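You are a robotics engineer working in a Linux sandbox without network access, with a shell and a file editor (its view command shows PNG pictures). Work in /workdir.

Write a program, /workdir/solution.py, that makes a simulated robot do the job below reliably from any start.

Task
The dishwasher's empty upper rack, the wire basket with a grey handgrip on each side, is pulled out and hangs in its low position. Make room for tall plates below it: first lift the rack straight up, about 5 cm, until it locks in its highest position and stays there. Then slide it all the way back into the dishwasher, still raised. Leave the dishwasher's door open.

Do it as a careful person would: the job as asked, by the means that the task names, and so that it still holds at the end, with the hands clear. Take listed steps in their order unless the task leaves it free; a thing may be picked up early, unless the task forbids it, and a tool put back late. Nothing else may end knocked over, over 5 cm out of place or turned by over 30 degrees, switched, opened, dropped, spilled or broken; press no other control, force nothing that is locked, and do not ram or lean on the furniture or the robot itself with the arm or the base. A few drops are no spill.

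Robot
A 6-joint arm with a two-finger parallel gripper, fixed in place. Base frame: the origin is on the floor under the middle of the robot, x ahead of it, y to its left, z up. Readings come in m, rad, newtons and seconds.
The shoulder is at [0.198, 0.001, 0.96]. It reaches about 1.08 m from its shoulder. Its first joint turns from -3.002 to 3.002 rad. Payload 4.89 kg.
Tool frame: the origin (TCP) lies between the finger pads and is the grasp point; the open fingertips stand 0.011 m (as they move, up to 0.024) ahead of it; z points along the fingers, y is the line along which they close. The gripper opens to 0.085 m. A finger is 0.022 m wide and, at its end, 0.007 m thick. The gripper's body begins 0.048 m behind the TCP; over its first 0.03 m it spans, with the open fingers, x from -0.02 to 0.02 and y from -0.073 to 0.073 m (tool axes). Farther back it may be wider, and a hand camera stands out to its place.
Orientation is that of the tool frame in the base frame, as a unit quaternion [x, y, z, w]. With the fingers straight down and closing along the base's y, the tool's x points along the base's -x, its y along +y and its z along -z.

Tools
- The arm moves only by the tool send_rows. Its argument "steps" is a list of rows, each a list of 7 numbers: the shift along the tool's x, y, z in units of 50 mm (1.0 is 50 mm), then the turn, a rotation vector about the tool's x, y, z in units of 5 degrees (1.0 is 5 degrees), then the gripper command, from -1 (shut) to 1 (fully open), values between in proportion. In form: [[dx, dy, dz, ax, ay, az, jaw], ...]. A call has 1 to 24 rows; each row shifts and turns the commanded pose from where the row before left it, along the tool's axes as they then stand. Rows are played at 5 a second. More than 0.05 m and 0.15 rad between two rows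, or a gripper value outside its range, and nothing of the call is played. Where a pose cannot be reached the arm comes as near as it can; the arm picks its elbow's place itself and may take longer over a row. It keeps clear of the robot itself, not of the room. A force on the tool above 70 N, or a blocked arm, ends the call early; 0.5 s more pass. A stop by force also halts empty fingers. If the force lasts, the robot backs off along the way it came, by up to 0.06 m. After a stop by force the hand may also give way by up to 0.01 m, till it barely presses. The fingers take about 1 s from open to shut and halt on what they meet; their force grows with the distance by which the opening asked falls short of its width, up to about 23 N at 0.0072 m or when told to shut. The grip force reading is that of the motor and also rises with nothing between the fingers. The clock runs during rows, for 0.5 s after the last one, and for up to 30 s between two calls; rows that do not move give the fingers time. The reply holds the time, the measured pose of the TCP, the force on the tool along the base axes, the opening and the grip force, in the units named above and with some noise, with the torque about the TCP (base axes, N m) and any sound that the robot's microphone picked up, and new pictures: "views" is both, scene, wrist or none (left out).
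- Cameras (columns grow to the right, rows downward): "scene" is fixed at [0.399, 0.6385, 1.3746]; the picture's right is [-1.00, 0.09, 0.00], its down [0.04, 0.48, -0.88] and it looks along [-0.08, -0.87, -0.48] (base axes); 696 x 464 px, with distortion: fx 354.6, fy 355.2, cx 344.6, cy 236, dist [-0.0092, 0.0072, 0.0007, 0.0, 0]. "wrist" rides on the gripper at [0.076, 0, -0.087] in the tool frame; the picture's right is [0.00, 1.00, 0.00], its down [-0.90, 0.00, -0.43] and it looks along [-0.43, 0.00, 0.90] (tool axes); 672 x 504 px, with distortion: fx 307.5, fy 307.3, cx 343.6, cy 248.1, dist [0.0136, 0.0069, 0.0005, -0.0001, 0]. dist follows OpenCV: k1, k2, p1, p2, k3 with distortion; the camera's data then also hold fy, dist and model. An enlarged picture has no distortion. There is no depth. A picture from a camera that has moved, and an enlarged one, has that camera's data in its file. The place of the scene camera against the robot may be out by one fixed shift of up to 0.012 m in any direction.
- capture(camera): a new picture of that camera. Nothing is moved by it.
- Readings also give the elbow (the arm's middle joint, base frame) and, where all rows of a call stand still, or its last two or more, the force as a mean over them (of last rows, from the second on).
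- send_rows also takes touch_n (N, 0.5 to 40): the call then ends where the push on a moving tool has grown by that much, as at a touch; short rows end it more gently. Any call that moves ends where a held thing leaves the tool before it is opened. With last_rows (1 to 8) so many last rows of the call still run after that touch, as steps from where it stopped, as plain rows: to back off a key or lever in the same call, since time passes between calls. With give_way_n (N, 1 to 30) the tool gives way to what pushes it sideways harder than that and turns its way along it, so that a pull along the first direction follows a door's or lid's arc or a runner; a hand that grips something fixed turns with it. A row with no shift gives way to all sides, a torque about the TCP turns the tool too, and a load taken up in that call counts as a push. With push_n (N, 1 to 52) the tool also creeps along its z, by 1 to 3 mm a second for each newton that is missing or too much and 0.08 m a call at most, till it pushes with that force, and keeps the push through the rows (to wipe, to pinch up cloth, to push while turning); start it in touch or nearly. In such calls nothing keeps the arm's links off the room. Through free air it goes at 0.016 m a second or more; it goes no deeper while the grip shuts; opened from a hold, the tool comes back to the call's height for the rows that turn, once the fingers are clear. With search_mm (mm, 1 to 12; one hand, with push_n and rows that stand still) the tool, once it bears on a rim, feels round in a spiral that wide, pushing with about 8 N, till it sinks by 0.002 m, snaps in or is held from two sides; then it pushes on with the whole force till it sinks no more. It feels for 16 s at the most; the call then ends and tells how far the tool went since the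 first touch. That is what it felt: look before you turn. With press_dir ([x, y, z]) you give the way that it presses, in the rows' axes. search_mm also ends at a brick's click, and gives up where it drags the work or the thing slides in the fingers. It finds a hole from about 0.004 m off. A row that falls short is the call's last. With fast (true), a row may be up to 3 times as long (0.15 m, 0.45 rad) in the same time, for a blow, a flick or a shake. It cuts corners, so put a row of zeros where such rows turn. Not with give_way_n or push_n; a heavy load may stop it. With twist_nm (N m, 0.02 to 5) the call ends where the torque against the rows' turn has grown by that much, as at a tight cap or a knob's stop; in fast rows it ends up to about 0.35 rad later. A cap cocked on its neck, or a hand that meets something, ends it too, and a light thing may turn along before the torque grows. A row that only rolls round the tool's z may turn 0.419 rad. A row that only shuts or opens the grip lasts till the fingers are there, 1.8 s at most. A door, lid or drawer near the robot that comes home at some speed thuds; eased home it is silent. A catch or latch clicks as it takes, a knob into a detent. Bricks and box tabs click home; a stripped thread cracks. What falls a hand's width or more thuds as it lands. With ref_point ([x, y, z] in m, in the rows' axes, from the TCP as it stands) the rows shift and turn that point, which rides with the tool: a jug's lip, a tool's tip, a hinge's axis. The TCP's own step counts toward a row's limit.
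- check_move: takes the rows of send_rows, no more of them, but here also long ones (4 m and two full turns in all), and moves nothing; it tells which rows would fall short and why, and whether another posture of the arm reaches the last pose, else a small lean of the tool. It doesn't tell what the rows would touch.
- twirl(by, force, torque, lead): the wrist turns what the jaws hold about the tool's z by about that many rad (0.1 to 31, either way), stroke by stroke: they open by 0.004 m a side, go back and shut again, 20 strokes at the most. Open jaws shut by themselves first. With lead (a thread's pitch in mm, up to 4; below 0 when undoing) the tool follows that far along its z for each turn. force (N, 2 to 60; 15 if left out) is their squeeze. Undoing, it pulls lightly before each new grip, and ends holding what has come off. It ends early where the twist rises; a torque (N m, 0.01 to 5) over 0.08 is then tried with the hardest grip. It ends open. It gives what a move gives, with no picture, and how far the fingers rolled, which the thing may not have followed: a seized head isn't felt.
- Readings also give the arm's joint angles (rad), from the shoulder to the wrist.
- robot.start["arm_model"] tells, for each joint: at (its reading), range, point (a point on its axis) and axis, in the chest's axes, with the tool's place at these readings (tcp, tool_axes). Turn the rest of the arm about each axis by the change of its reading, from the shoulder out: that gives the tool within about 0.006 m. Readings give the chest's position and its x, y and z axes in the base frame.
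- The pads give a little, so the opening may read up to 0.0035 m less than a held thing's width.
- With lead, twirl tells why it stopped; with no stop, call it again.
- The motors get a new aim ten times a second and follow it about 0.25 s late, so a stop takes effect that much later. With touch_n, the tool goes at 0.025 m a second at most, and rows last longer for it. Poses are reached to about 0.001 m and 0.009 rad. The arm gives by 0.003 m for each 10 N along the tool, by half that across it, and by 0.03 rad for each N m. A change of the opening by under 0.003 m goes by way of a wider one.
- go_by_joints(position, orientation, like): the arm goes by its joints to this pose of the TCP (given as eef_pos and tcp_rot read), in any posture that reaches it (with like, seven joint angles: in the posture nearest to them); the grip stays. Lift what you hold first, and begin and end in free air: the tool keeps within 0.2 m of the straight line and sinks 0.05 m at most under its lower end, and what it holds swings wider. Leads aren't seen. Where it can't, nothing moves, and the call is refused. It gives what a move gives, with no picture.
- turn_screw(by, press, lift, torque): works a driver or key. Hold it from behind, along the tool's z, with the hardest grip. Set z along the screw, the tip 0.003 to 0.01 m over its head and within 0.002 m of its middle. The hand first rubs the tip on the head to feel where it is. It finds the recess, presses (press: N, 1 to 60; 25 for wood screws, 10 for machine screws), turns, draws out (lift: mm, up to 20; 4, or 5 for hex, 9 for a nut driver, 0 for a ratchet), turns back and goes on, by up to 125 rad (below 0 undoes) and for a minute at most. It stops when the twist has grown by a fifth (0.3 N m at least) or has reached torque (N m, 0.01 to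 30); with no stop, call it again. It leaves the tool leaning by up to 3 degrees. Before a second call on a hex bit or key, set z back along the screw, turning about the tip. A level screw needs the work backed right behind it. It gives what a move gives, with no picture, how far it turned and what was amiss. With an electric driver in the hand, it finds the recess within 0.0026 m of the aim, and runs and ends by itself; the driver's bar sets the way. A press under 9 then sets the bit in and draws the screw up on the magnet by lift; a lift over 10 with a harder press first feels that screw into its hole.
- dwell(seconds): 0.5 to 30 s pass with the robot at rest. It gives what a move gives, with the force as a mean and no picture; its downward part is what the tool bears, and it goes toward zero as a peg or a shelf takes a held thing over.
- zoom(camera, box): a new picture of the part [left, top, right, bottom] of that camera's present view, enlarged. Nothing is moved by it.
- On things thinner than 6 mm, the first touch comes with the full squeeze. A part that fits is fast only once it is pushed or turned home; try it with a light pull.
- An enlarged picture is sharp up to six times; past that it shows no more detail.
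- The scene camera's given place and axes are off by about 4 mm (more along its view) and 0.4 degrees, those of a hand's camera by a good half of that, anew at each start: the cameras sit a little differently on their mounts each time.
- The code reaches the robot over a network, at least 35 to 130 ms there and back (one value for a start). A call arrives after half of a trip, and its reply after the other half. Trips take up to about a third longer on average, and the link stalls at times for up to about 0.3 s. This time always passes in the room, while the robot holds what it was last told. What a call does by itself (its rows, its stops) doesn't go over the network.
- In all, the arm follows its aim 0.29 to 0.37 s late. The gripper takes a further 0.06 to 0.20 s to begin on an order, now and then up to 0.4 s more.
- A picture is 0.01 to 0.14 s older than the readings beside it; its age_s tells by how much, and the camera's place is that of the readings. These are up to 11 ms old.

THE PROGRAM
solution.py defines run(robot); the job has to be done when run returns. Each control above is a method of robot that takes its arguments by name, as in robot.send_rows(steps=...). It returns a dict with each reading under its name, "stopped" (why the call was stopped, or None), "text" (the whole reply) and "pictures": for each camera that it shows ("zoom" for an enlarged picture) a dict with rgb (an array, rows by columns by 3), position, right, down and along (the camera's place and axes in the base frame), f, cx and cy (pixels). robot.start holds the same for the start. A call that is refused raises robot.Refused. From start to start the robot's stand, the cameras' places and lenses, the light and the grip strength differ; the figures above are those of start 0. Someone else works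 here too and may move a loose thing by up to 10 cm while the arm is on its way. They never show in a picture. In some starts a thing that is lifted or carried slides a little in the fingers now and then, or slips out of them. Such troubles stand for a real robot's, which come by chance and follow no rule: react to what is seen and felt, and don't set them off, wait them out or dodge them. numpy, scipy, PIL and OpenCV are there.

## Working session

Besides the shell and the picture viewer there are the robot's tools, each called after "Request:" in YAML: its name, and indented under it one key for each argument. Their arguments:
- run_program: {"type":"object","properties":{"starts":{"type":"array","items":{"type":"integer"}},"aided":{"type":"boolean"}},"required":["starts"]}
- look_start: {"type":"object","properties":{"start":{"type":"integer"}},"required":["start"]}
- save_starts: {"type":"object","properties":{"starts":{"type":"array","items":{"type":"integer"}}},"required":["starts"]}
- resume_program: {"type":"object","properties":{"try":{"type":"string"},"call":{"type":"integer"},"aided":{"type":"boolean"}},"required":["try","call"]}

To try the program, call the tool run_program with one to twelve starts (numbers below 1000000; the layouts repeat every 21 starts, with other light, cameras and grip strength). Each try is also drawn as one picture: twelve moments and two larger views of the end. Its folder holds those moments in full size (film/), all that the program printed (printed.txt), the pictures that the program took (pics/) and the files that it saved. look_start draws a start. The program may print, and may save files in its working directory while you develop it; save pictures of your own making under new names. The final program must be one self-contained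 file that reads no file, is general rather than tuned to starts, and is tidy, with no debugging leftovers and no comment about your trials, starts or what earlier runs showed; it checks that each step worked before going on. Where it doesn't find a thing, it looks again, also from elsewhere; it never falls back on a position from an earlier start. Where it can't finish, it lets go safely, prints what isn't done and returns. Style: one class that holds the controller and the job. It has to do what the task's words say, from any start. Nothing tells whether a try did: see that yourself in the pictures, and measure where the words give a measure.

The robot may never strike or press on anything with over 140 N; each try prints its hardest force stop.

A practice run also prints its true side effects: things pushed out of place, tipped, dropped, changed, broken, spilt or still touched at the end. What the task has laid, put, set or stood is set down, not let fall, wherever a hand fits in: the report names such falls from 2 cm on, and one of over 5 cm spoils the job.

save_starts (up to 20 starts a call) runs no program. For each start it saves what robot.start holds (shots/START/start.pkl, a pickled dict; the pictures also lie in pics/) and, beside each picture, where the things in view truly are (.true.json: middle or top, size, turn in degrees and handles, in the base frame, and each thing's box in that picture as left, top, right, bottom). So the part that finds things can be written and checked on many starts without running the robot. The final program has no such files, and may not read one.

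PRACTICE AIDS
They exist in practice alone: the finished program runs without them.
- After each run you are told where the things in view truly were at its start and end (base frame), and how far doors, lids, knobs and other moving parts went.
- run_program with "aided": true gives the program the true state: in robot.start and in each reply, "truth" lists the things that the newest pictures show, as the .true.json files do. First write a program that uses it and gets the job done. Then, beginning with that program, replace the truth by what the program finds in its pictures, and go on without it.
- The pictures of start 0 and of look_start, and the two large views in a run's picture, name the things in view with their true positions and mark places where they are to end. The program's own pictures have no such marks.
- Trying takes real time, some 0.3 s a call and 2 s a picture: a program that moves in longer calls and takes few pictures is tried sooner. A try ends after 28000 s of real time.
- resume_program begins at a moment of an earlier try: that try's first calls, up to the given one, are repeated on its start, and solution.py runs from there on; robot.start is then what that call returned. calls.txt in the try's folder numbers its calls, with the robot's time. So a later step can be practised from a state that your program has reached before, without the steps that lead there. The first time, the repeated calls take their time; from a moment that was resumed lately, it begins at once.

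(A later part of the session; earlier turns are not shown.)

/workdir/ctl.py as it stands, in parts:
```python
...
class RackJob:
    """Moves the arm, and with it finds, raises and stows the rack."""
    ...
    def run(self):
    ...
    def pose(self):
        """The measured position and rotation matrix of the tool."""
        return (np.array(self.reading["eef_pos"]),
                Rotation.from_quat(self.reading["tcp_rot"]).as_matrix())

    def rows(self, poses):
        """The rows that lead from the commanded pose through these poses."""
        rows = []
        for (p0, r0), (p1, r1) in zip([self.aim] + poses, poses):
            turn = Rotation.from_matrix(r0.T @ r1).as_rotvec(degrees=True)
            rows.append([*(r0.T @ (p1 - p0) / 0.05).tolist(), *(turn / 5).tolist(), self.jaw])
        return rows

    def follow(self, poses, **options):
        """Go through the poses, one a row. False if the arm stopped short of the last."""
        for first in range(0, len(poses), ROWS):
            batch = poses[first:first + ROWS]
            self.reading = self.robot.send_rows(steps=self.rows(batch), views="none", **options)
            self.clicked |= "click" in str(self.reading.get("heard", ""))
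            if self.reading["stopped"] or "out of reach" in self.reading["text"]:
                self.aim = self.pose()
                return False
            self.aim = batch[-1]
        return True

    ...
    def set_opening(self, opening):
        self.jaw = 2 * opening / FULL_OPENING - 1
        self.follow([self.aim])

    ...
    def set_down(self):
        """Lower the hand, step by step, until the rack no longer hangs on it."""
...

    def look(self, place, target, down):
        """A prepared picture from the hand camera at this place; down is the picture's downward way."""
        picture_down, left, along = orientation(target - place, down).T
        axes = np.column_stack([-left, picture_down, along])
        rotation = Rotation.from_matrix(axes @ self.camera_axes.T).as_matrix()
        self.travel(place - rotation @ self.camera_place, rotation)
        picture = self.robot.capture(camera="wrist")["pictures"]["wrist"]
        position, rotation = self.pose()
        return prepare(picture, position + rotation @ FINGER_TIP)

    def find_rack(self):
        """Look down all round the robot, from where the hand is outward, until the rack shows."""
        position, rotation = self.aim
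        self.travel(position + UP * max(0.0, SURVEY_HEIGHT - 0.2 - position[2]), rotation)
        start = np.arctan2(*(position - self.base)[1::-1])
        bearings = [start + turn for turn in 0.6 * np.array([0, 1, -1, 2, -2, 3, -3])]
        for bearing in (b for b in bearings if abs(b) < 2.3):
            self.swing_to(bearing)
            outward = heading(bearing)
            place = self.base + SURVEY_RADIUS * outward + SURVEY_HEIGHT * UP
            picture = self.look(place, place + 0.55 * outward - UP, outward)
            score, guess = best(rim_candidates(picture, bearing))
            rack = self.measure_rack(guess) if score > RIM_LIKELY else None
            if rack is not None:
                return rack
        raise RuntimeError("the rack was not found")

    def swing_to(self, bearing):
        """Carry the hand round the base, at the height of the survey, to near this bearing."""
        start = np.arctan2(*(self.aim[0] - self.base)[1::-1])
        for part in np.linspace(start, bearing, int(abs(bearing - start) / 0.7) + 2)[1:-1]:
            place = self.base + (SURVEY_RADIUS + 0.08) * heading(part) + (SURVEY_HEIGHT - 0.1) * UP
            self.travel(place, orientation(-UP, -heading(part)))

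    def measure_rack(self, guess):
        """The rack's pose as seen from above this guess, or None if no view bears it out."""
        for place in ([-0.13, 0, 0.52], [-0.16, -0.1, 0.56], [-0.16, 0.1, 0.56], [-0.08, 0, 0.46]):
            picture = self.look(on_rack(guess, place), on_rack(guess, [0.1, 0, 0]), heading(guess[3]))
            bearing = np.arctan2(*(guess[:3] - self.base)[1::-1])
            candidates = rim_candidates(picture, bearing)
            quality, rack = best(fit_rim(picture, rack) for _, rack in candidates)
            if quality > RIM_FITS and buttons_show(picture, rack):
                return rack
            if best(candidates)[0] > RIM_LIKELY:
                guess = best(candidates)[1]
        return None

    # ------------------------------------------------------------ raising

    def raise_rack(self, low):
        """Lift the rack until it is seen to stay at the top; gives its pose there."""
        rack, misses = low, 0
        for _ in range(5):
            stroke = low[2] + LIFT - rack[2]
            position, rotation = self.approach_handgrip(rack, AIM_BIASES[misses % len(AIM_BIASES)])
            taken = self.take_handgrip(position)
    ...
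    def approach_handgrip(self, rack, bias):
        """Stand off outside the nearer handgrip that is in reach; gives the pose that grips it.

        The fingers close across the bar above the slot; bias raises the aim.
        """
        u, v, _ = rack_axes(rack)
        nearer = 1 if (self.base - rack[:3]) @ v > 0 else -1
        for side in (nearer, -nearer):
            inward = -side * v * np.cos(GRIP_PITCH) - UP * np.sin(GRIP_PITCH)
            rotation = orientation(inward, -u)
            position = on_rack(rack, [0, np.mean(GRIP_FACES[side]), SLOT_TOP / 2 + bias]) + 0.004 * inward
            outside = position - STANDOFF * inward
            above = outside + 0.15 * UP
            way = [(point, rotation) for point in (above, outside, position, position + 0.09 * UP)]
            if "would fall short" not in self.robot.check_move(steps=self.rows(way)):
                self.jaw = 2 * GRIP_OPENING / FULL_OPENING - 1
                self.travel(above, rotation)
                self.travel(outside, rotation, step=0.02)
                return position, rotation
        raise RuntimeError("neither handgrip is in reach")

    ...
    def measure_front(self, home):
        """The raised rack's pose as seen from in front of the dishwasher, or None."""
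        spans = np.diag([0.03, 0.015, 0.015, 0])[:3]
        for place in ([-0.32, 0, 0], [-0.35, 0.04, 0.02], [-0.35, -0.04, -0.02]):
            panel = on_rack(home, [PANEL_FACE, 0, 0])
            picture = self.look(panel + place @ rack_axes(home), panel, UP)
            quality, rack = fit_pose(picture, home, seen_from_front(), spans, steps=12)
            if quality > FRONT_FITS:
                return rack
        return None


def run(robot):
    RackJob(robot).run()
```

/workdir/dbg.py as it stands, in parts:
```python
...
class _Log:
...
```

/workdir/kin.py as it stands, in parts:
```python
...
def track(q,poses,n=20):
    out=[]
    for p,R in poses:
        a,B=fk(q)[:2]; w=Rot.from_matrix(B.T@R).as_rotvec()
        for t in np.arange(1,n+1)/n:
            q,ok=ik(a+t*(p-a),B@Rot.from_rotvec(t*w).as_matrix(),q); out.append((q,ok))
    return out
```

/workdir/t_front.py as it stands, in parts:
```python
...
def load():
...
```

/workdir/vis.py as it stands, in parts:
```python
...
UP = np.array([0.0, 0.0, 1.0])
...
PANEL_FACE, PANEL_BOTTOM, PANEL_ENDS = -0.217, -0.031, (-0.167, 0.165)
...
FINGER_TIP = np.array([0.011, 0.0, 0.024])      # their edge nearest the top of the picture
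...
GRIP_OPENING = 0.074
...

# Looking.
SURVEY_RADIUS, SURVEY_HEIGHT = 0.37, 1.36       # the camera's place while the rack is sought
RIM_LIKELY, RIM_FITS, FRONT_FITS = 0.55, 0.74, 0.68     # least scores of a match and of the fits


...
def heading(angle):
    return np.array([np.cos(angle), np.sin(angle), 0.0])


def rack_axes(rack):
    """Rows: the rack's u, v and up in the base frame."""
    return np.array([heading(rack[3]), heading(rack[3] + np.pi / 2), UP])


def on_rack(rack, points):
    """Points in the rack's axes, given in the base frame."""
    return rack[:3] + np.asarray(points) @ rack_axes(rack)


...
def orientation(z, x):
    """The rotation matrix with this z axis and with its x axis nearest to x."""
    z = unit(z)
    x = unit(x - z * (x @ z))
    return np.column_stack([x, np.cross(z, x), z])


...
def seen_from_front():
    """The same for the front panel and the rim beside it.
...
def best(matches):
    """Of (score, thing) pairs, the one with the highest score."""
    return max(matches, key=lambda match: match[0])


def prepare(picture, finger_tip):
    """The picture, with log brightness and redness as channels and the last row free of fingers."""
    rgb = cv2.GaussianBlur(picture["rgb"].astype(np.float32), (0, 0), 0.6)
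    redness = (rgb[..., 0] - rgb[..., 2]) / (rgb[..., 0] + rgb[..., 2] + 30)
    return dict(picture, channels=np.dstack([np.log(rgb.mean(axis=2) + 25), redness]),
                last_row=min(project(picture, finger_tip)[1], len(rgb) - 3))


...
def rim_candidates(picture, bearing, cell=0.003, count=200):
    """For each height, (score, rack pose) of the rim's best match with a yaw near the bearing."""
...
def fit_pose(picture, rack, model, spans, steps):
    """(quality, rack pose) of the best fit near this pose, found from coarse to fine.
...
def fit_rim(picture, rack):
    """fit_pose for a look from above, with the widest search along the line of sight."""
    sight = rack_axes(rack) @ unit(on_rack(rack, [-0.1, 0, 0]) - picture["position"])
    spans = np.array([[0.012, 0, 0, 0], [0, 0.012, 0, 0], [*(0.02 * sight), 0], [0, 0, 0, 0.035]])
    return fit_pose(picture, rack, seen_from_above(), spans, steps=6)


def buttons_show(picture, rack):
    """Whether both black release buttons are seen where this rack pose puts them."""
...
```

View /workdir/m1.png

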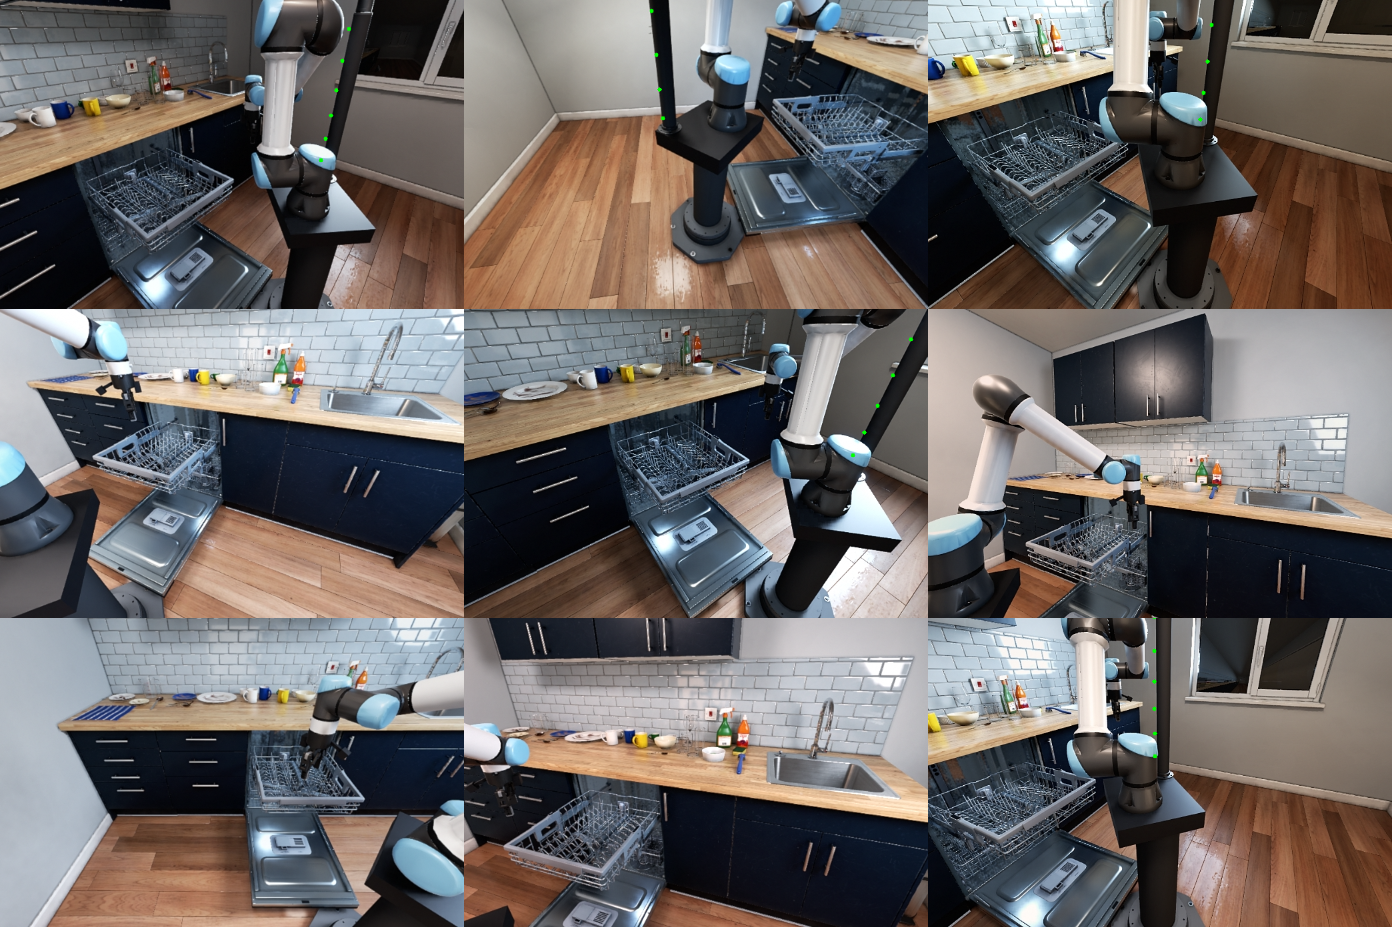

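```bash
cd /workdir && python - <<'EOF'
s=open('ctl.py').read()
s=s.replace('''    def follow(self, poses, **options):''','''    def in_reach(self, poses):
        return "would fall short" not in self.robot.check_move(steps=self.rows(poses))

    def follow(self, poses, **options):''')
s=s.replace('''if "would fall short" not in self.robot.check_move(steps=self.rows(way)):''','''if self.in_reach(way):''')
old=s[s.index("    def look(self, place, target, down):"):s.index("    # ------------------------------------------------------------ raising")]
new='''    def look(self, place, target, down):
        """A prepared picture from the hand camera at this place, or None if that is out of reach.

        The camera faces the target, and down is the downward way in its picture.
        """
        picture_down, left, along = orientation(target - place, down).T
        axes = np.column_stack([-left, picture_down, along])
        rotation = Rotation.from_matrix(axes @ self.camera_axes.T).as_matrix()
        position = place - rotation @ self.camera_place
        if not self.in_reach([(position, rotation)]):
            return None
        self.travel(position, rotation)
        picture = self.robot.capture(camera="wrist")["pictures"]["wrist"]
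        position, rotation = self.pose()
        return prepare(picture, position + rotation @ FINGER_TIP)

    def bearing_of(self, point):
        return np.arctan2(point[1] - self.base[1], point[0] - self.base[0])

    def find_rack(self):
        """Look down all round the robot, from where the hand is outward, until the rack shows."""
        position, rotation = self.aim
        self.travel(position + UP * max(0.0, SWING_HEIGHT - position[2]), rotation)
        for bearing in sorted(SURVEY_BEARINGS, key=lambda b: abs(b - self.bearing_of(position))):
            self.swing_to(bearing)
            outward = heading(bearing)
            place = self.base + SURVEY_RADIUS * outward + SURVEY_HEIGHT * UP
            picture = self.look(place, place + 0.55 * outward - UP, outward)
            if picture is None:
                continue
            score, guess = best(rim_candidates(picture, bearing))
            rack = self.measure_rack(guess) if score > RIM_LIKELY else None
            if rack is not None:
                return rack
        raise RuntimeError("the rack was not found")

    def swing_to(self, bearing):
        """Carry the hand round the base to this bearing, well above the counter, fingers down."""
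        start = self.bearing_of(self.aim[0])
        for part in np.linspace(start, bearing, int(abs(bearing - start) / 0.7) + 2)[1:]:
            place = self.base + SWING_RADIUS * heading(part) + SWING_HEIGHT * UP
            self.travel(place, orientation(-UP, -heading(part)))

    def measure_rack(self, guess):
        """The rack's pose as seen from above this guess, or None if no view bears it out."""
        for place in ([-0.13, 0, 0.52], [-0.16, -0.1, 0.56], [-0.16, 0.1, 0.56], [-0.08, 0, 0.46]):
            picture = self.look(*on_rack(guess, [place, [0.1, 0, 0]]), heading(guess[3]))
            if picture is None:
                continue
            candidates = rim_candidates(picture, self.bearing_of(guess))
            quality, rack = best(fit_rim(picture, rack) for _, rack in candidates)
            if quality > RIM_FITS and buttons_show(picture, rack):
                return rack
            if best(candidates)[0] > RIM_LIKELY:
                guess = best(candidates)[1]
        return None

'''
s=s.replace(old,new)
old=s[s.index("        spans = np.diag("):s.index("def run(robot):")]
new='''        spans = np.diag([0.03, 0.015, 0.015, 0])[:3]
        panel = on_rack(home, [PANEL_FACE, 0, 0])
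        for place in ([-0.32, 0, 0], [-0.35, 0.04, 0.02], [-0.35, -0.04, -0.02]):
            picture = self.look(panel + place @ rack_axes(home), panel, UP)
            if picture is None:
                continue
            quality, rack = fit_pose(picture, home, seen_from_front(), spans, steps=12)
            if quality > FRONT_FITS:
                return rack
        return None


'''
s=s.replace(old,new)
open('ctl.py','w').write(s)
v=open('vis.py').read()
v=v.replace('''# Looking.
''','''# Looking.
SURVEY_BEARINGS = np.linspace(-1.0, 2.0, 7)     # farther right, the wrist meets the stand's pole
SWING_RADIUS, SWING_HEIGHT = 0.5, 1.16          # the tool's way round the base
''')
open('vis.py','w').write(v)
EOF
cat vis.py ctl.py dbg.py > solution.py
cat > t_pole.py <<'EOF'
import numpy as np,kin,pickle,glob
import solution as S
from vis import *
np.set_printoptions(precision=2,suppress=True)
POLE=np.array([-0.09,-0.19])
def clear(q):
    p,R,pts,ax=kin.fk(q); el=pts[2]-ax[2]*0
    segs=[(pts[1],pts[2]),(pts[3],pts[3]-(pts[4]-pts[3])*0.1),(pts[3],pts[4]),(pts[4],pts[5]),(pts[5],p)]
    return min(np.linalg.norm((a+(b-a)*t)[:2]-POLE) for a,b in segs for t in np.linspace(0,1,6))
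o=heading(np.radians(-84.5)); R=orientation(o*np.cos(1.1)-UP*np.sin(1.1),-o-UP); print('blocked at',clear(kin.ik(np.array([0.1024,-0.4428,1.2252]),R,kin.AT)[0]))
class Fake:
    Refused=Exception
    def __init__(s,st): s.start=st
worst=[]
base=np.array([0.06,0,0]); st=pickle.load(open('shots/107/start.pkl','rb'))
for b in (-98,-90,-75,-45,0,45,100):
  for r in (0.38,0.5,0.66):
    j=S.RackJob(Fake(st)); p=base+r*heading(np.radians(b))+0.9*UP; R=np.diag([-1.,1,-1])
    q=kin.track(kin.AT,[(base+0.5*heading(x)+0.95*UP,R) for x in np.linspace(-1.48,np.radians(b),6)]+[(p,R)],4)[-1][0]
    j.aim=(p,R); log=[]; state={'q':q}
    def travel(p,R,step=0):
        t=kin.track(state['q'],[(p,R)],8); state['q']=t[-1][0]; j.aim=(p,R); log.append((min(clear(x) for x,_ in t),all(o for _,o in t)))
    j.travel=travel
    def look(place,target,down):
        d,l,a=orientation(target-place,down).T; R=np.column_stack([-l,d,a])@j.camera_axes.T; travel(place-R@j.camera_place,R)
    j.look=look
    try: j.find_rack()
    except RuntimeError: pass
    print(b,r,'start %.3f rise %.3f rest %.3f'%(clear(q),log[0][0],min(c for c,_ in log[1:])),all(o for _,o in log),len(log))
EOF
python t_pole.py
```

```text
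blocked at 0.07856344857104136
-98 0.38 start 0.039 rise 0.039 rest 0.060 True 16
-98 0.5 start 0.158 rise 0.158 rest 0.161 True 16
-98 0.66 start 0.088 rise 0.093 rest 0.131 True 16
-90 0.38 start 0.072 rise 0.072 rest 0.097 True 15
-90 0.5 start 0.181 rise 0.181 rest 0.169 True 15
-90 0.66 start 0.116 rise 0.118 rest 0.151 True 15
-75 0.38 start 0.135 rise 0.135 rest 0.155 True 15
-75 0.5 start 0.197 rise 0.210 rest 0.169 True 15
-75 0.66 start 0.169 rise 0.168 rest 0.169 True 15
-45 0.38 start 0.254 rise 0.254 rest 0.169 True 15
-45 0.5 start 0.232 rise 0.235 rest 0.169 True 15
-45 0.66 start 0.269 rise 0.249 rest 0.169 True 15
0 0.38 start 0.238 rise 0.238 rest 0.169 True 20
0 0.5 start 0.282 rise 0.245 rest 0.169 True 20
0 0.66 start 0.357 rise 0.341 rest 0.169 True 20
45 0.38 start 0.199 rise 0.142 rest 0.147 True 23
45 0.5 start 0.306 rise 0.236 rest 0.169 True 23
45 0.66 start 0.314 rise 0.314 rest 0.169 True 23
100 0.38 start 0.188 rise 0.131 rest 0.139 True 16
100 0.5 start 0.204 rise 0.203 rest 0.169 True 16
100 0.66 start 0.195 rise 0.195 rest 0.169 True 16
```

Request:
run_program:
  starts: [107,230,211,9,225,232]

```text
start 107: the program ran to its end; ended at 105 s after 36 calls; force stops 0; side effects: none; picture: runs/020_start107/film.png
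truly, at the start (base frame, m): upper rack middle [0.538, -0.473, 0.612], slid to 0.055 (shut 0.0, open 0.055); upper rack carriage middle [0.555, -0.646, 0.602], slid to 0.505 (shut 0.0, open 0.505); right rack release button middle [0.381, -0.666, 0.685], slid to -0.0 (shut 0.0, open 0.003)
truly, at the end (base frame, m): upper rack middle [0.895, -0.83, 0.667], slid to 0.0004 (shut 0.0, open 0.055); upper rack carriage middle [0.912, -1.003, 0.602], slid to -0.0 (shut 0.0, open 0.505)
truly, parts that move: upper rack slides from 0 (shut) to 55 (open) mm: 55 at the start, 0 to 55 on the way, 0.4 at the end; upper rack carriage slides from 0 (shut) to 505 (open) mm: 505 at the start, -0 to 505 on the way, -0 at the end; right rack release button slides from 0 (shut) to 3 (open) mm: -0 at the start, -0 to -0 on the way, -0 at the end; right folding tine row turns from 0 (shut) to 68 (open) degrees: 68 at the start, 68 to 68 on the way, 68 at the end; kitchen unit cupboard door turns from 0 (shut) to 94 (open) degrees: 0 at the start, 0 to 0 on the way, 0 at the end; upper spray arm turns from 0 (shut) to 360 (open) degrees: 0 at the start, 0 to 0 on the way, 0 at the end; left folding tine row turns from 0 (shut) to 68 (open) degrees: 0 at the start, 0 to 0 on the way, 0 at the end; telescopic rail slides from 0 (shut) to 252 (open) mm: 252.5 at the start, -0 to 252.5 on the way, -0 at the end
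The rack stands 55 mm higher than at first.
The rack went in by 506 mm, to its end stop.
Done: the rack is locked in its highest position and is all the way in.

start 230: the program ran to its end; ended at 103 s after 34 calls; force stops 0; side effects: none; picture: runs/020_start230/film.png
truly, at the start (base frame, m): upper rack middle [0.538, -0.473, 0.612], slid to 0.055 (shut 0.0, open 0.055); upper rack carriage middle [0.555, -0.646, 0.602], slid to 0.505 (shut 0.0, open 0.505); right rack release button middle [0.381, -0.666, 0.685], slid to -0.0 (shut 0.0, open 0.003)
truly, at the end (base frame, m): upper rack middle [0.895, -0.83, 0.667], slid to 0.0004 (shut 0.0, open 0.055); upper rack carriage middle [0.912, -1.003, 0.602], slid to -0.0 (shut 0.0, open 0.505)
truly, parts that move: upper rack slides from 0 (shut) to 55 (open) mm: 55 at the start, 0 to 55 on the way, 0.4 at the end; upper rack carriage slides from 0 (shut) to 505 (open) mm: 505 at the start, -0 to 505 on the way, -0 at the end; right rack release button slides from 0 (shut) to 3 (open) mm: -0 at the start, -0 to -0 on the way, -0 at the end; right folding tine row turns from 0 (shut) to 68 (open) degrees: 68 at the start, 68 to 68 on the way, 68 at the end; kitchen unit cupboard door turns from 0 (shut) to 94 (open) degrees: 0 at the start, 0 to 0 on the way, 0 at the end; upper spray arm turns from 0 (shut) to 360 (open) degrees: 0 at the start, 0 to 0 on the way, -0 at the end; left folding tine row turns from 0 (shut) to 68 (open) degrees: 0 at the start, 0 to 0 on the way, 0 at the end; telescopic rail slides from 0 (shut) to 252 (open) mm: 252.5 at the start, -0 to 252.5 on the way, -0 at the end
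The rack stands 55 mm higher than at first.
The rack went in by 505 mm, to its end stop.
Done: the rack is locked in its highest position and is all the way in.

start 211: the program ran to its end; ended at 110 s after 38 calls; force stops 0; side effects: none; picture: runs/020_start211/film.png
truly, at the start (base frame, m): upper rack middle [0.403, 0.608, 0.612], slid to 0.055 (shut 0.0, open 0.055); upper rack carriage middle [0.575, 0.625, 0.602], slid to 0.505 (shut 0.0, open 0.505)
truly, at the end (base frame, m): upper rack middle [0.759, 0.966, 0.667], slid to 0.0004 (shut 0.0, open 0.055); upper rack carriage middle [0.932, 0.983, 0.602], slid to -0.0 (shut 0.0, open 0.505)
truly, parts that move: upper rack slides from 0 (shut) to 55 (open) mm: 55 at the start, 0.2 to 55 on the way, 0.4 at the end; upper rack carriage slides from 0 (shut) to 505 (open) mm: 505 at the start, -0 to 505 on the way, -0 at the end; right rack release button slides from 0 (shut) to 3 (open) mm: -0 at the start, -0 to -0 on the way, -0 at the end; right folding tine row turns from 0 (shut) to 68 (open) degrees: 68 at the start, 68 to 68 on the way, 68 at the end; kitchen unit cupboard door turns from 0 (shut) to 94 (open) degrees: 0 at the start, 0 to 0 on the way, 0 at the end; upper spray arm turns from 0 (shut) to 360 (open) degrees: 0 at the start, 0 to 0 on the way, 0 at the end; left folding tine row turns from 0 (shut) to 68 (open) degrees: 0 at the start, 0 to 0 on the way, 0 at the end; telescopic rail slides from 0 (shut) to 252 (open) mm: 252.5 at the start, -0 to 252.5 on the way, -0 at the end
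The rack stands 56 mm higher than at first.
The rack went in by 505 mm, to its end stop.
Done: the rack is locked in its highest position and is all the way in.

start 9: the program ran to its end; ended at 100 s after 34 calls; force stops 0; side effects: none; picture: runs/020_start9/film.png
truly, at the start (base frame, m): upper rack middle [0.644, -0.367, 0.612], slid to 0.055 (shut 0.0, open 0.055); upper rack carriage middle [0.661, -0.54, 0.602], slid to 0.505 (shut 0.0, open 0.505)
truly, at the end (base frame, m): upper rack middle [1.001, -0.724, 0.667], slid to 0.0004 (shut 0.0, open 0.055); upper rack carriage middle [1.018, -0.897, 0.602], slid to -0.0 (shut 0.0, open 0.505)
truly, parts that move: upper rack slides from 0 (shut) to 55 (open) mm: 55 at the start, 0.4 to 55 on the way, 0.4 at the end; upper rack carriage slides from 0 (shut) to 505 (open) mm: 505 at the start, -0 to 505 on the way, -0 at the end; right rack release button slides from 0 (shut) to 3 (open) mm: -0 at the start, -0 to -0 on the way, -0 at the end; right folding tine row turns from 0 (shut) to 68 (open) degrees: 68 at the start, 67.9 to 68 on the way, 68 at the end; kitchen unit cupboard door turns from 0 (shut) to 94 (open) degrees: 0 at the start, 0 to 0 on the way, 0 at the end; upper spray arm turns from 0 (shut) to 360 (open) degrees: 0 at the start, 0 to 0 on the way, 0 at the end; telescopic rail slides from 0 (shut) to 252 (open) mm: 252.5 at the start, -0 to 252.5 on the way, -0 at the end; left folding tine row turns from 0 (shut) to 68 (open) degrees: 0 at the start, 0 to 0 on the way, 0 at the end
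The rack stands 55 mm higher than at first.
The rack went in by 503 mm, to its end stop.
Done: the rack is locked in its highest position and is all the way in.

start 225: the program ran to its end; ended at 99 s after 32 calls; force stops 0; side effects: none; picture: runs/020_start225/film.png
truly, at the start (base frame, m): upper rack middle [0.644, -0.367, 0.612], slid to 0.055 (shut 0.0, open 0.055); upper rack carriage middle [0.661, -0.54, 0.602], slid to 0.505 (shut 0.0, open 0.505)
truly, at the end (base frame, m): upper rack middle [1.001, -0.724, 0.667], slid to 0.0004 (shut 0.0, open 0.055); upper rack carriage middle [1.018, -0.897, 0.602], slid to -0.0 (shut 0.0, open 0.505)
truly, parts that move: upper rack slides from 0 (shut) to 55 (open) mm: 55 at the start, 0.4 to 55 on the way, 0.4 at the end; upper rack carriage slides from 0 (shut) to 505 (open) mm: 505 at the start, -0 to 505 on the way, -0 at the end; right rack release button slides from 0 (shut) to 3 (open) mm: -0 at the start, -0 to -0 on the way, -0 at the end; right folding tine row turns from 0 (shut) to 68 (open) degrees: 68 at the start, 68 to 68 on the way, 68 at the end; kitchen unit cupboard door turns from 0 (shut) to 94 (open) degrees: 0 at the start, 0 to 0 on the way, 0 at the end; upper spray arm turns from 0 (shut) to 360 (open) degrees: 0 at the start, 0 to 0 on the way, 0 at the end; left folding tine row turns from 0 (shut) to 68 (open) degrees: 0 at the start, 0 to 0 on the way, 0 at the end; telescopic rail slides from 0 (shut) to 252 (open) mm: 252.5 at the start, -0 to 252.5 on the way, -0 at the end
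The rack stands 54 mm higher than at first.
The rack went in by 506 mm, to its end stop.
Done: the rack is locked in its highest position and is all the way in.

start 232: the program ran to its end; ended at 101 s after 34 calls; force stops 0; side effects: none; picture: runs/020_start232/film.png
truly, at the start (base frame, m): upper rack middle [0.403, 0.608, 0.612], slid to 0.055 (shut 0.0, open 0.055); upper rack carriage middle [0.575, 0.625, 0.602], slid to 0.505 (shut 0.0, open 0.505)
truly, at the end (base frame, m): upper rack middle [0.76, 0.965, 0.667], slid to 0.0004 (shut 0.0, open 0.055); upper rack carriage middle [0.932, 0.982, 0.602], slid to -0.0 (shut 0.0, open 0.505)
truly, parts that move: upper rack slides from 0 (shut) to 55 (open) mm: 55 at the start, 0 to 55 on the way, 0.4 at the end; upper rack carriage slides from 0 (shut) to 505 (open) mm: 505 at the start, -0 to 505 on the way, -0 at the end; right rack release button slides from 0 (shut) to 3 (open) mm: -0 at the start, -0 to -0 on the way, -0 at the end; right folding tine row turns from 0 (shut) to 68 (open) degrees: 68 at the start, 68 to 68 on the way, 68 at the end; kitchen unit cupboard door turns from 0 (shut) to 94 (open) degrees: 0 at the start, 0 to 0 on the way, 0 at the end; upper spray arm turns from 0 (shut) to 360 (open) degrees: 0 at the start, 0 to 0 on the way, -0 at the end; telescopic rail slides from 0 (shut) to 252 (open) mm: 252.5 at the start, -0 to 252.5 on the way, -0 at the end; left folding tine row turns from 0 (shut) to 68 (open) degrees: 0 at the start, 0 to 0 on the way, 0 at the end
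The rack stands 55 mm higher than at first.
The rack went in by 502 mm, to its end stop.
Done: the rack is locked in its highest position and is all the way in.
```

```bash
cd /workdir; cat > qs.sh <<'EOF'
for d in runs/$1_*; do echo $d cand $(grep cand $d/q.txt | awk '{print $2}') top $(grep -v front $d/q.txt | awk '/cand/{if(m)printf "%s ",m; m=0;next}{if($2>m)m=$2}END{print m}') $(grep front $d/q.txt | cut -d' ' -f1,2,7-) $(grep -c 'thud' $d/log.txt); done
EOF
sh qs.sh 020; sh qs.sh 009
```

```text
runs/020_start107 cand 0.737 0.715 0.847 top 0.841 0.839 front 0.878 [-15.0, -4.0, -1.0] 0
runs/020_start211 cand 0.324 0.827 0.787 0.780 top 0.847 0.853 front 0.860 [1.0, -1.0, 1.0] 0
runs/020_start225 cand 0.783 0.727 0.726 top 0.844 0.847 front 0.823 [-10.0, -3.0, 1.0] 0
runs/020_start230 cand 0.813 0.666 0.696 top 0.855 0.859 front 0.862 [-13.0, -7.0, 1.0] 0
runs/020_start232 cand 0.742 0.727 0.704 top 0.829 0.816 front 0.825 [-5.0, 0.0, 2.0] 0
runs/020_start9 cand 0.798 0.714 0.658 top 0.828 0.820 front 0.822 [-11.0, -4.0, 1.0] 0
runs/009_start101 cand 0.715 0.662 0.689 top 0.821 0.815 front 0.842 [0.0, -1.0, 3.0] 0
runs/009_start102 cand 0.739 0.658 0.689 top 0.858 0.852 front 0.882 [-7.0, -1.0, -0.0] 0
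runs/009_start103 cand 0.842 0.830 0.812 top 0.864 0.855 front 0.779 [-2.0, 1.0, 0.0] 0
runs/009_start104 cand 0.819 0.694 0.703 top 0.860 0.859 front 0.849 [-1.0, -0.0, -1.0] 0
runs/009_start105 cand 0.799 0.769 0.829 top 0.857 0.859 front 0.852 [-4.0, -2.0, -0.0] 0
runs/009_start106 cand 0.760 0.671 0.666 top 0.825 0.813 front 0.873 [-12.0, -4.0, 1.0] 0
runs/009_start107 cand top 0
runs/009_start108 cand 0.791 0.715 0.829 top 0.861 0.866 front 0.766 [-3.0, -1.0, 4.0] 0
runs/009_start109 cand 0.346 0.844 0.815 0.831 top 0.853 0.850 front 0.851 [1.0, -1.0, 3.0] 0
runs/009_start110 cand 0.749 0.707 0.661 top 0.839 0.828 front 0.839 [3.0, 0.0, -0.0] 0
runs/009_start111 cand 0.686 0.756 0.808 top 0.876 0.864 front 0.825 [-6.0, -0.0, 2.0] 0
runs/009_start112 cand 0.824 0.815 0.812 top 0.860 0.867 front 0.854 [-1.0, 2.0, 2.0] 0
```

```bash
cd /workdir && python - <<'EOF'
import pickle
T={204:'high',205:'low',206:'drop',207:'short',209:'left',208:'sweep',210:'abort',212:'push'}
tab={tuple(round(x,2) for x in pickle.load(open('shots/%d/start.pkl'%s,'rb'))['eef_pos']):f for s,f in T.items()}
open('faults.py','w').write('''
_TAB=%r
'''%tab+'''
class Faulty(RackJob):
    n=0; looks=0
    def approach_handgrip(s,rack,bias):
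        s.n+=1
        if s.n==1 and s.fault=='high': bias=0.028
        if s.n==1 and s.fault=='low': bias=-0.026
        if s.fault=='left':
            b=s.base; s.base=on_rack(rack,[-0.5,0.3,0]); r=super().approach_handgrip(rack,bias); s.base=b; return r
        return super().approach_handgrip(rack,bias)
    def lift(s,stroke):
        if s.n==1 and s.fault=='drop':
            s.shift(0.042*UP,0.002,touch_n=38); s.set_opening(GRIP_OPENING); s.set_down(); return False
        if s.fault=='abort':
            s.shift(0.044*UP,0.002,touch_n=38); raise RuntimeError('of a test')
        return super().lift(stroke)
    cut=True
    def shift(s,offset,step,**o):
        if s.fault=='short' and s.cut and step==0.0013: s.cut=False; return False
        return super().shift(offset,step,**o)
    def look(s,*a):
        p=super().look(*a); s.looks+=1
        if p is None: print('look',s.looks,'out of reach')
        if s.fault=='sweep' and (s.looks==1 and False): return None
        return p
    def find_rack(s):
        if s.fault=='sweep':
            m=s.measure_rack; s.measure_rack=lambda g:None
            try: super().find_rack()
            except RuntimeError as e: print('sweep:',e)
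            s.measure_rack=m
            r=super().find_rack()
            global RIM_FITS
            k,RIM_FITS=RIM_FITS,2; s.measure_rack(r); RIM_FITS=k
            return r
        return super().find_rack()
    def push(s,out,t,f):
        if s.fault=='push' and f==12: f=0.8
        return super().push(out,t,f)
    def push_home(s,out):
        if s.fault in('push','high','low'):
            p,R=s.aim; u,v,_=rack_axes(out)
            print('margins',[max([0]+[k for k in (1,2,3,4,6) if s.in_reach([(p+0.01*k*d,R)])]) for d in (-u,v,-v,UP,-UP)])
        return super().push_home(out)
    def measure_front(s,home):
        global FRONT_FITS
        if s.fault in ('push','sweep','short'):
            k,FRONT_FITS=FRONT_FITS,2; super().measure_front(home); FRONT_FITS=k
        return super().measure_front(home)
def run(robot):
    j=Faulty(_Log(robot)); p=np.array(robot.start['eef_pos']); j.fault=_TAB[min(_TAB,key=lambda k:np.linalg.norm(p-k))]; print('fault',j.fault); j.run()
''')
EOF
cat vis.py ctl.py dbg.py faults.py > solution.py; python -c "import solution"
```

```text
(no output)
```

Request:
run_program:
  starts: [204,205,206,207,208,209,210,212]

```text
start 204: the program ran to its end; ended at 147 s after 72 calls; force stops 0; side effects: none; picture: runs/021_start204/film.png
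truly, at the start (base frame, m): upper rack middle [0.644, -0.367, 0.612], slid to 0.055 (shut 0.0, open 0.055); upper rack carriage middle [0.661, -0.54, 0.602], slid to 0.505 (shut 0.0, open 0.505); right rack release button middle [0.487, -0.56, 0.685], slid to -0.0 (shut 0.0, open 0.003); right folding tine row middle [0.628, -0.547, 0.58], turned to 68.0 degrees (shut 0.0, open 68.0)
truly, at the end (base frame, m): upper rack middle [1.001, -0.724, 0.667], slid to 0.0004 (shut 0.0, open 0.055); upper rack carriage middle [1.018, -0.897, 0.602], slid to -0.0 (shut 0.0, open 0.505)
truly, parts that move: upper rack slides from 0 (shut) to 55 (open) mm: 55 at the start, 0.4 to 55 on the way, 0.4 at the end; upper rack carriage slides from 0 (shut) to 505 (open) mm: 505 at the start, -0 to 505 on the way, -0 at the end; right rack release button slides from 0 (shut) to 3 (open) mm: -0 at the start, -0 to -0 on the way, -0 at the end; right folding tine row turns from 0 (shut) to 68 (open) degrees: 68 at the start, 68 to 68 on the way, 68 at the end; kitchen unit cupboard door turns from 0 (shut) to 94 (open) degrees: 0 at the start, 0 to 0 on the way, 0 at the end; upper spray arm turns from 0 (shut) to 360 (open) degrees: 0 at the start, 0 to 0 on the way, 0 at the end; telescopic rail slides from 0 (shut) to 252 (open) mm: 252.5 at the start, -0 to 252.5 on the way, -0 at the end; left folding tine row turns from 0 (shut) to 68 (open) degrees: 0 at the start, 0 to 0 on the way, 0 at the end
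fault high
The fingers did not close on the handgrip.
The rack stands -0 mm higher than at first.
The rack stands 54 mm higher than at first.
margins [6, 6, 6, 6, 6]
The rack went in by 500 mm, to its end stop.
Done: the rack is locked in its highest position and is all the way in.

start 205: the program ran to its end; ended at 132 s after 69 calls; force stops 0; side effects: none; picture: runs/021_start205/film.png
truly, at the start (base frame, m): upper rack middle [0.403, 0.608, 0.612], slid to 0.055 (shut 0.0, open 0.055); upper rack carriage middle [0.575, 0.625, 0.602], slid to 0.505 (shut 0.0, open 0.505); right rack release button middle [0.595, 0.452, 0.685], slid to -0.0 (shut 0.0, open 0.003)
truly, at the end (base frame, m): upper rack middle [0.759, 0.966, 0.667], slid to 0.0004 (shut 0.0, open 0.055); upper rack carriage middle [0.932, 0.983, 0.602], slid to -0.0 (shut 0.0, open 0.505)
truly, parts that move: upper rack slides from 0 (shut) to 55 (open) mm: 55 at the start, 0.4 to 55 on the way, 0.4 at the end; upper rack carriage slides from 0 (shut) to 505 (open) mm: 505 at the start, -0 to 505 on the way, -0 at the end; right rack release button slides from 0 (shut) to 3 (open) mm: -0 at the start, -0 to -0 on the way, -0 at the end; right folding tine row turns from 0 (shut) to 68 (open) degrees: 68 at the start, 68 to 68 on the way, 68 at the end; kitchen unit cupboard door turns from 0 (shut) to 94 (open) degrees: 0 at the start, 0 to 0 on the way, 0 at the end; upper spray arm turns from 0 (shut) to 360 (open) degrees: 0 at the start, 0 to 0 on the way, 0 at the end; telescopic rail slides from 0 (shut) to 252 (open) mm: 252.5 at the start, -0 to 252.5 on the way, -0 at the end; left folding tine row turns from 0 (shut) to 68 (open) degrees: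 0 at the start, 0 to 0 on the way, 0 at the end
fault low
The finger did not go into the handgrip's slot.
The rack stands -0 mm higher than at first.
The rack stands 55 mm higher than at first.
margins [6, 6, 6, 6, 6]
The rack went in by 505 mm, to its end stop.
Done: the rack is locked in its highest position and is all the way in.

start 206: the program ran to its end; ended at 137 s after 48 calls; force stops 0; side effects: none; picture: runs/021_start206/film.png
truly, at the start (base frame, m): upper rack middle [0.538, -0.473, 0.612], slid to 0.055 (shut 0.0, open 0.055); upper rack carriage middle [0.555, -0.646, 0.602], slid to 0.505 (shut 0.0, open 0.505); left rack release button middle [0.739, -0.307, 0.685], slid to -0.0 (shut 0.0, open 0.003)
truly, at the end (base frame, m): upper rack middle [0.895, -0.83, 0.667], slid to 0.0004 (shut 0.0, open 0.055); upper rack carriage middle [0.912, -1.003, 0.602], slid to -0.0 (shut 0.0, open 0.505)
truly, parts that move: upper rack slides from 0 (shut) to 55 (open) mm: 55 at the start, 0.4 to 55 on the way, 0.4 at the end; upper rack carriage slides from 0 (shut) to 505 (open) mm: 505 at the start, -0 to 505 on the way, -0 at the end; left rack release button slides from 0 (shut) to 3 (open) mm: -0 at the start, -0 to -0 on the way, -0 at the end; right rack release button slides from 0 (shut) to 3 (open) mm: -0 at the start, -0 to -0 on the way, -0 at the end; right folding tine row turns from 0 (shut) to 68 (open) degrees: 68 at the start, 68 to 68 on the way, 68 at the end; kitchen unit cupboard door turns from 0 (shut) to 94 (open) degrees: 0 at the start, 0 to 0 on the way, 0 at the end; upper spray arm turns from 0 (shut) to 360 (open) degrees: 0 at the start, 0 to 0 on the way, 0 at the end; left folding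 tine row turns from 0 (shut) to 68 (open) degrees: 0 at the start, 0 to 0 on the way, 0 at the end
fault drop
The rack stands 27 mm higher than at first.
The rack stands 54 mm higher than at first.
The rack went in by 501 mm, to its end stop.
Done: the rack is locked in its highest position and is all the way in.

start 207: the program ran to its end; ended at 131 s after 59 calls; force stops 0; side effects: none; picture: runs/021_start207/film.png
truly, at the start (base frame, m): upper rack middle [0.644, -0.367, 0.612], slid to 0.055 (shut 0.0, open 0.055); upper rack carriage middle [0.661, -0.54, 0.602], slid to 0.505 (shut 0.0, open 0.505); right rack release button middle [0.487, -0.56, 0.685], slid to -0.0 (shut 0.0, open 0.003)
truly, at the end (base frame, m): upper rack middle [1.001, -0.724, 0.667], slid to 0.0004 (shut 0.0, open 0.055); upper rack carriage middle [1.018, -0.897, 0.602], slid to -0.0 (shut 0.0, open 0.505)
truly, parts that move: upper rack slides from 0 (shut) to 55 (open) mm: 55 at the start, 0.4 to 55 on the way, 0.4 at the end; upper rack carriage slides from 0 (shut) to 505 (open) mm: 505 at the start, -0 to 505 on the way, -0 at the end; right rack release button slides from 0 (shut) to 3 (open) mm: -0 at the start, -0 to -0 on the way, -0 at the end; right folding tine row turns from 0 (shut) to 68 (open) degrees: 68 at the start, 68 to 68 on the way, 68 at the end; kitchen unit cupboard door turns from 0 (shut) to 94 (open) degrees: 0 at the start, 0 to 0 on the way, 0 at the end; upper spray arm turns from 0 (shut) to 360 (open) degrees: 0 at the start, 0 to 0 on the way, -0 at the end; telescopic rail slides from 0 (shut) to 252 (open) mm: 252.5 at the start, -0 to 252.5 on the way, -0 at the end; left folding tine row turns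 from 0 (shut) to 68 (open) degrees: 0 at the start, 0 to 0 on the way, 0 at the end
fault short
The rack stands 54 mm higher than at first.
The rack went in by 502 mm, to its end stop.
Done: the rack is locked in its highest position and is all the way in.

start 208: the program ran to its end; ended at 251 s after 102 calls; force stops 0; side effects: none; picture: runs/021_start208/film.png
truly, at the start (base frame, m): upper rack middle [0.403, 0.608, 0.612], slid to 0.055 (shut 0.0, open 0.055); upper rack carriage middle [0.575, 0.625, 0.602], slid to 0.505 (shut 0.0, open 0.505); right rack release button middle [0.595, 0.452, 0.685], slid to -0.0 (shut 0.0, open 0.003)
truly, at the end (base frame, m): upper rack middle [0.76, 0.965, 0.667], slid to 0.0004 (shut 0.0, open 0.055); upper rack carriage middle [0.932, 0.982, 0.602], slid to -0.0 (shut 0.0, open 0.505)
truly, parts that move: upper rack slides from 0 (shut) to 55 (open) mm: 55 at the start, 0.4 to 55 on the way, 0.4 at the end; upper rack carriage slides from 0 (shut) to 505 (open) mm: 505 at the start, -0 to 505 on the way, -0 at the end; right rack release button slides from 0 (shut) to 3 (open) mm: -0 at the start, -0 to -0 on the way, -0 at the end; left rack release button slides from 0 (shut) to 3 (open) mm: -0 at the start, -0 to -0 on the way, -0 at the end; right folding tine row turns from 0 (shut) to 68 (open) degrees: 68 at the start, 68 to 68 on the way, 68 at the end; kitchen unit cupboard door turns from 0 (shut) to 94 (open) degrees: 0 at the start, 0 to 0 on the way, 0 at the end; upper spray arm turns from 0 (shut) to 360 (open) degrees: 0 at the start, 0 to 0 on the way, 0 at the end; left folding tine row turns from 0 (shut) to 68 (open) degrees: 0 at the start, 0 to 0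 on the way, 0 at the end
fault sweep
sweep: the rack was not found
The rack stands 55 mm higher than at first.
The rack went in by 504 mm, to its end stop.
Done: the rack is locked in its highest position and is all the way in.

start 209: the program ran to its end; ended at 107 s after 36 calls; force stops 0; side effects: none; picture: runs/021_start209/film.png
truly, at the start (base frame, m): upper rack middle [0.537, -0.474, 0.612], slid to 0.055 (shut 0.0, open 0.055); upper rack carriage middle [0.555, -0.646, 0.602], slid to 0.505 (shut 0.0, open 0.505); left rack release button middle [0.739, -0.308, 0.685], slid to -0.0 (shut 0.0, open 0.003); left folding tine row middle [0.733, -0.485, 0.601], turned to 0.0 degrees (shut 0.0, open 68.0)
truly, at the end (base frame, m): upper rack middle [0.895, -0.831, 0.667], slid to 0.0004 (shut 0.0, open 0.055); upper rack carriage middle [0.912, -1.003, 0.602], slid to -0.0 (shut 0.0, open 0.505)
truly, parts that move: upper rack slides from 0 (shut) to 55 (open) mm: 55 at the start, 0 to 55 on the way, 0.4 at the end; upper rack carriage slides from 0 (shut) to 505 (open) mm: 505 at the start, -0 to 505 on the way, -0 at the end; left rack release button slides from 0 (shut) to 3 (open) mm: -0 at the start, -0 to -0 on the way, -0 at the end; left folding tine row turns from 0 (shut) to 68 (open) degrees: 0 at the start, 0 to 0 on the way, 0 at the end; upper spray arm turns from 0 (shut) to 360 (open) degrees: 0 at the start, 0 to 0 on the way, 0 at the end; telescopic rail slides from 0 (shut) to 252 (open) mm: 252.5 at the start, -0 to 252.5 on the way, -0 at the end; right folding tine row turns from 0 (shut) to 68 (open) degrees: 68 at the start, 68 to 68 on the way, 68 at the end; right rack release button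 slides from 0 (shut) to 3 (open) mm: -0 at the start, -0 to -0 on the way, -0 at the end
fault left
The rack stands 55 mm higher than at first.
The rack went in by 507 mm, to its end stop.
Done: the rack is locked in its highest position and is all the way in.

start 210: the program ran to its end; ended at 61 s after 31 calls; force stops 0; side effects: none; picture: runs/021_start210/film.png
truly, at the start (base frame, m): upper rack middle [0.644, -0.367, 0.612], slid to 0.055 (shut 0.0, open 0.055); upper rack carriage middle [0.661, -0.54, 0.602], slid to 0.505 (shut 0.0, open 0.505); right rack release button middle [0.487, -0.56, 0.685], slid to -0.0 (shut 0.0, open 0.003); left rack release button middle [0.845, -0.201, 0.685], slid to -0.0 (shut 0.0, open 0.003); upper spray arm middle [0.667, -0.383, 0.511], turned to 0.0 degrees (shut 0.0, open 360.0); right folding tine row middle [0.627, -0.547, 0.58], turned to 68.0 degrees (shut 0.0, open 68.0); left folding tine row middle [0.839, -0.379, 0.601], turned to 0.0 degrees (shut 0.0, open 68.0)
truly, at the end (base frame, m): upper rack middle [0.644, -0.368, 0.64], slid to 0.0275 (shut 0.0, open 0.055); upper rack carriage middle [0.661, -0.54, 0.602], slid to 0.5042 (shut 0.0, open 0.505); right rack release button middle [0.488, -0.56, 0.713], slid to -0.0 (shut 0.0, open 0.003); right folding tine row middle [0.628, -0.548, 0.607], turned to 68.0 degrees (shut 0.0, open 68.0); upper spray arm middle [0.667, -0.384, 0.538], turned to 0.0 degrees (shut 0.0, open 360.0); kitchen unit cupboard door middle [0.443, -0.871, 0.51], turned to 0.0 degrees (shut 0.0, open 94.0)
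truly, parts that move: upper rack slides from 0 (shut) to 55 (open) mm: 55 at the start, 12.1 to 55 on the way, 27.5 at the end; upper rack carriage slides from 0 (shut) to 505 (open) mm: 505 at the start, 504.1 to 505 on the way, 504.2 at the end; right rack release button slides from 0 (shut) to 3 (open) mm: -0 at the start, -0 to -0 on the way, -0 at the end; left rack release button slides from 0 (shut) to 3 (open) mm: -0 at the start, -0 to -0 on the way, -0 at the end; upper spray arm turns from 0 (shut) to 360 (open) degrees: 0 at the start, 0 to 0 on the way, 0 at the end; right folding tine row turns from 0 (shut) to 68 (open) degrees: 68 at the start, 68 to 68 on the way, 68 at the end; left folding tine row turns from 0 (shut) to 68 (open) degrees: 0 at the start, 0 to 0 on the way, 0 at the end; kitchen unit cupboard door turns from 0 (shut) to 94 (open) degrees: 0 at the start, 0 to 0 on the way, 0 at the end
fault abort
Not done: raising the rack and sliding the rack in, because of a test.

start 212: the program ran to its end; ended at 105 s after 69 calls; force stops 0; side effects: none; picture: runs/021_start212/film.png
truly, at the start (base frame, m): upper rack middle [0.538, -0.473, 0.612], slid to 0.055 (shut 0.0, open 0.055); upper rack carriage middle [0.555, -0.646, 0.602], slid to 0.505 (shut 0.0, open 0.505); right rack release button middle [0.381, -0.666, 0.685], slid to -0.0 (shut 0.0, open 0.003)
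truly, at the end (base frame, m): upper rack middle [0.895, -0.83, 0.667], slid to 0.0004 (shut 0.0, open 0.055); upper rack carriage middle [0.912, -1.003, 0.602], slid to -0.0 (shut 0.0, open 0.505)
truly, parts that move: upper rack slides from 0 (shut) to 55 (open) mm: 55 at the start, 0.4 to 55 on the way, 0.4 at the end; upper rack carriage slides from 0 (shut) to 505 (open) mm: 505 at the start, -0 to 505 on the way, -0 at the end; right rack release button slides from 0 (shut) to 3 (open) mm: -0 at the start, -0 to -0 on the way, -0 at the end; right folding tine row turns from 0 (shut) to 68 (open) degrees: 68 at the start, 68 to 68 on the way, 68 at the end; kitchen unit cupboard door turns from 0 (shut) to 94 (open) degrees: 0 at the start, 0 to 0 on the way, 0 at the end; upper spray arm turns from 0 (shut) to 360 (open) degrees: 0 at the start, 0 to 0 on the way, 0 at the end; left folding tine row turns from 0 (shut) to 68 (open) degrees: 0 at the start, 0 to 0 on the way, 0 at the end; telescopic rail slides from 0 (shut) to 252 (open) mm: 252.5 at the start, -0 to 252.5 on the way, -0 at the end
fault push
The rack stands 55 mm higher than at first.
margins [3, 6, 6, 6, 6]
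The rack went in by 504 mm, to its end stop.
Done: the rack is locked in its highest position and is all the way in.
```

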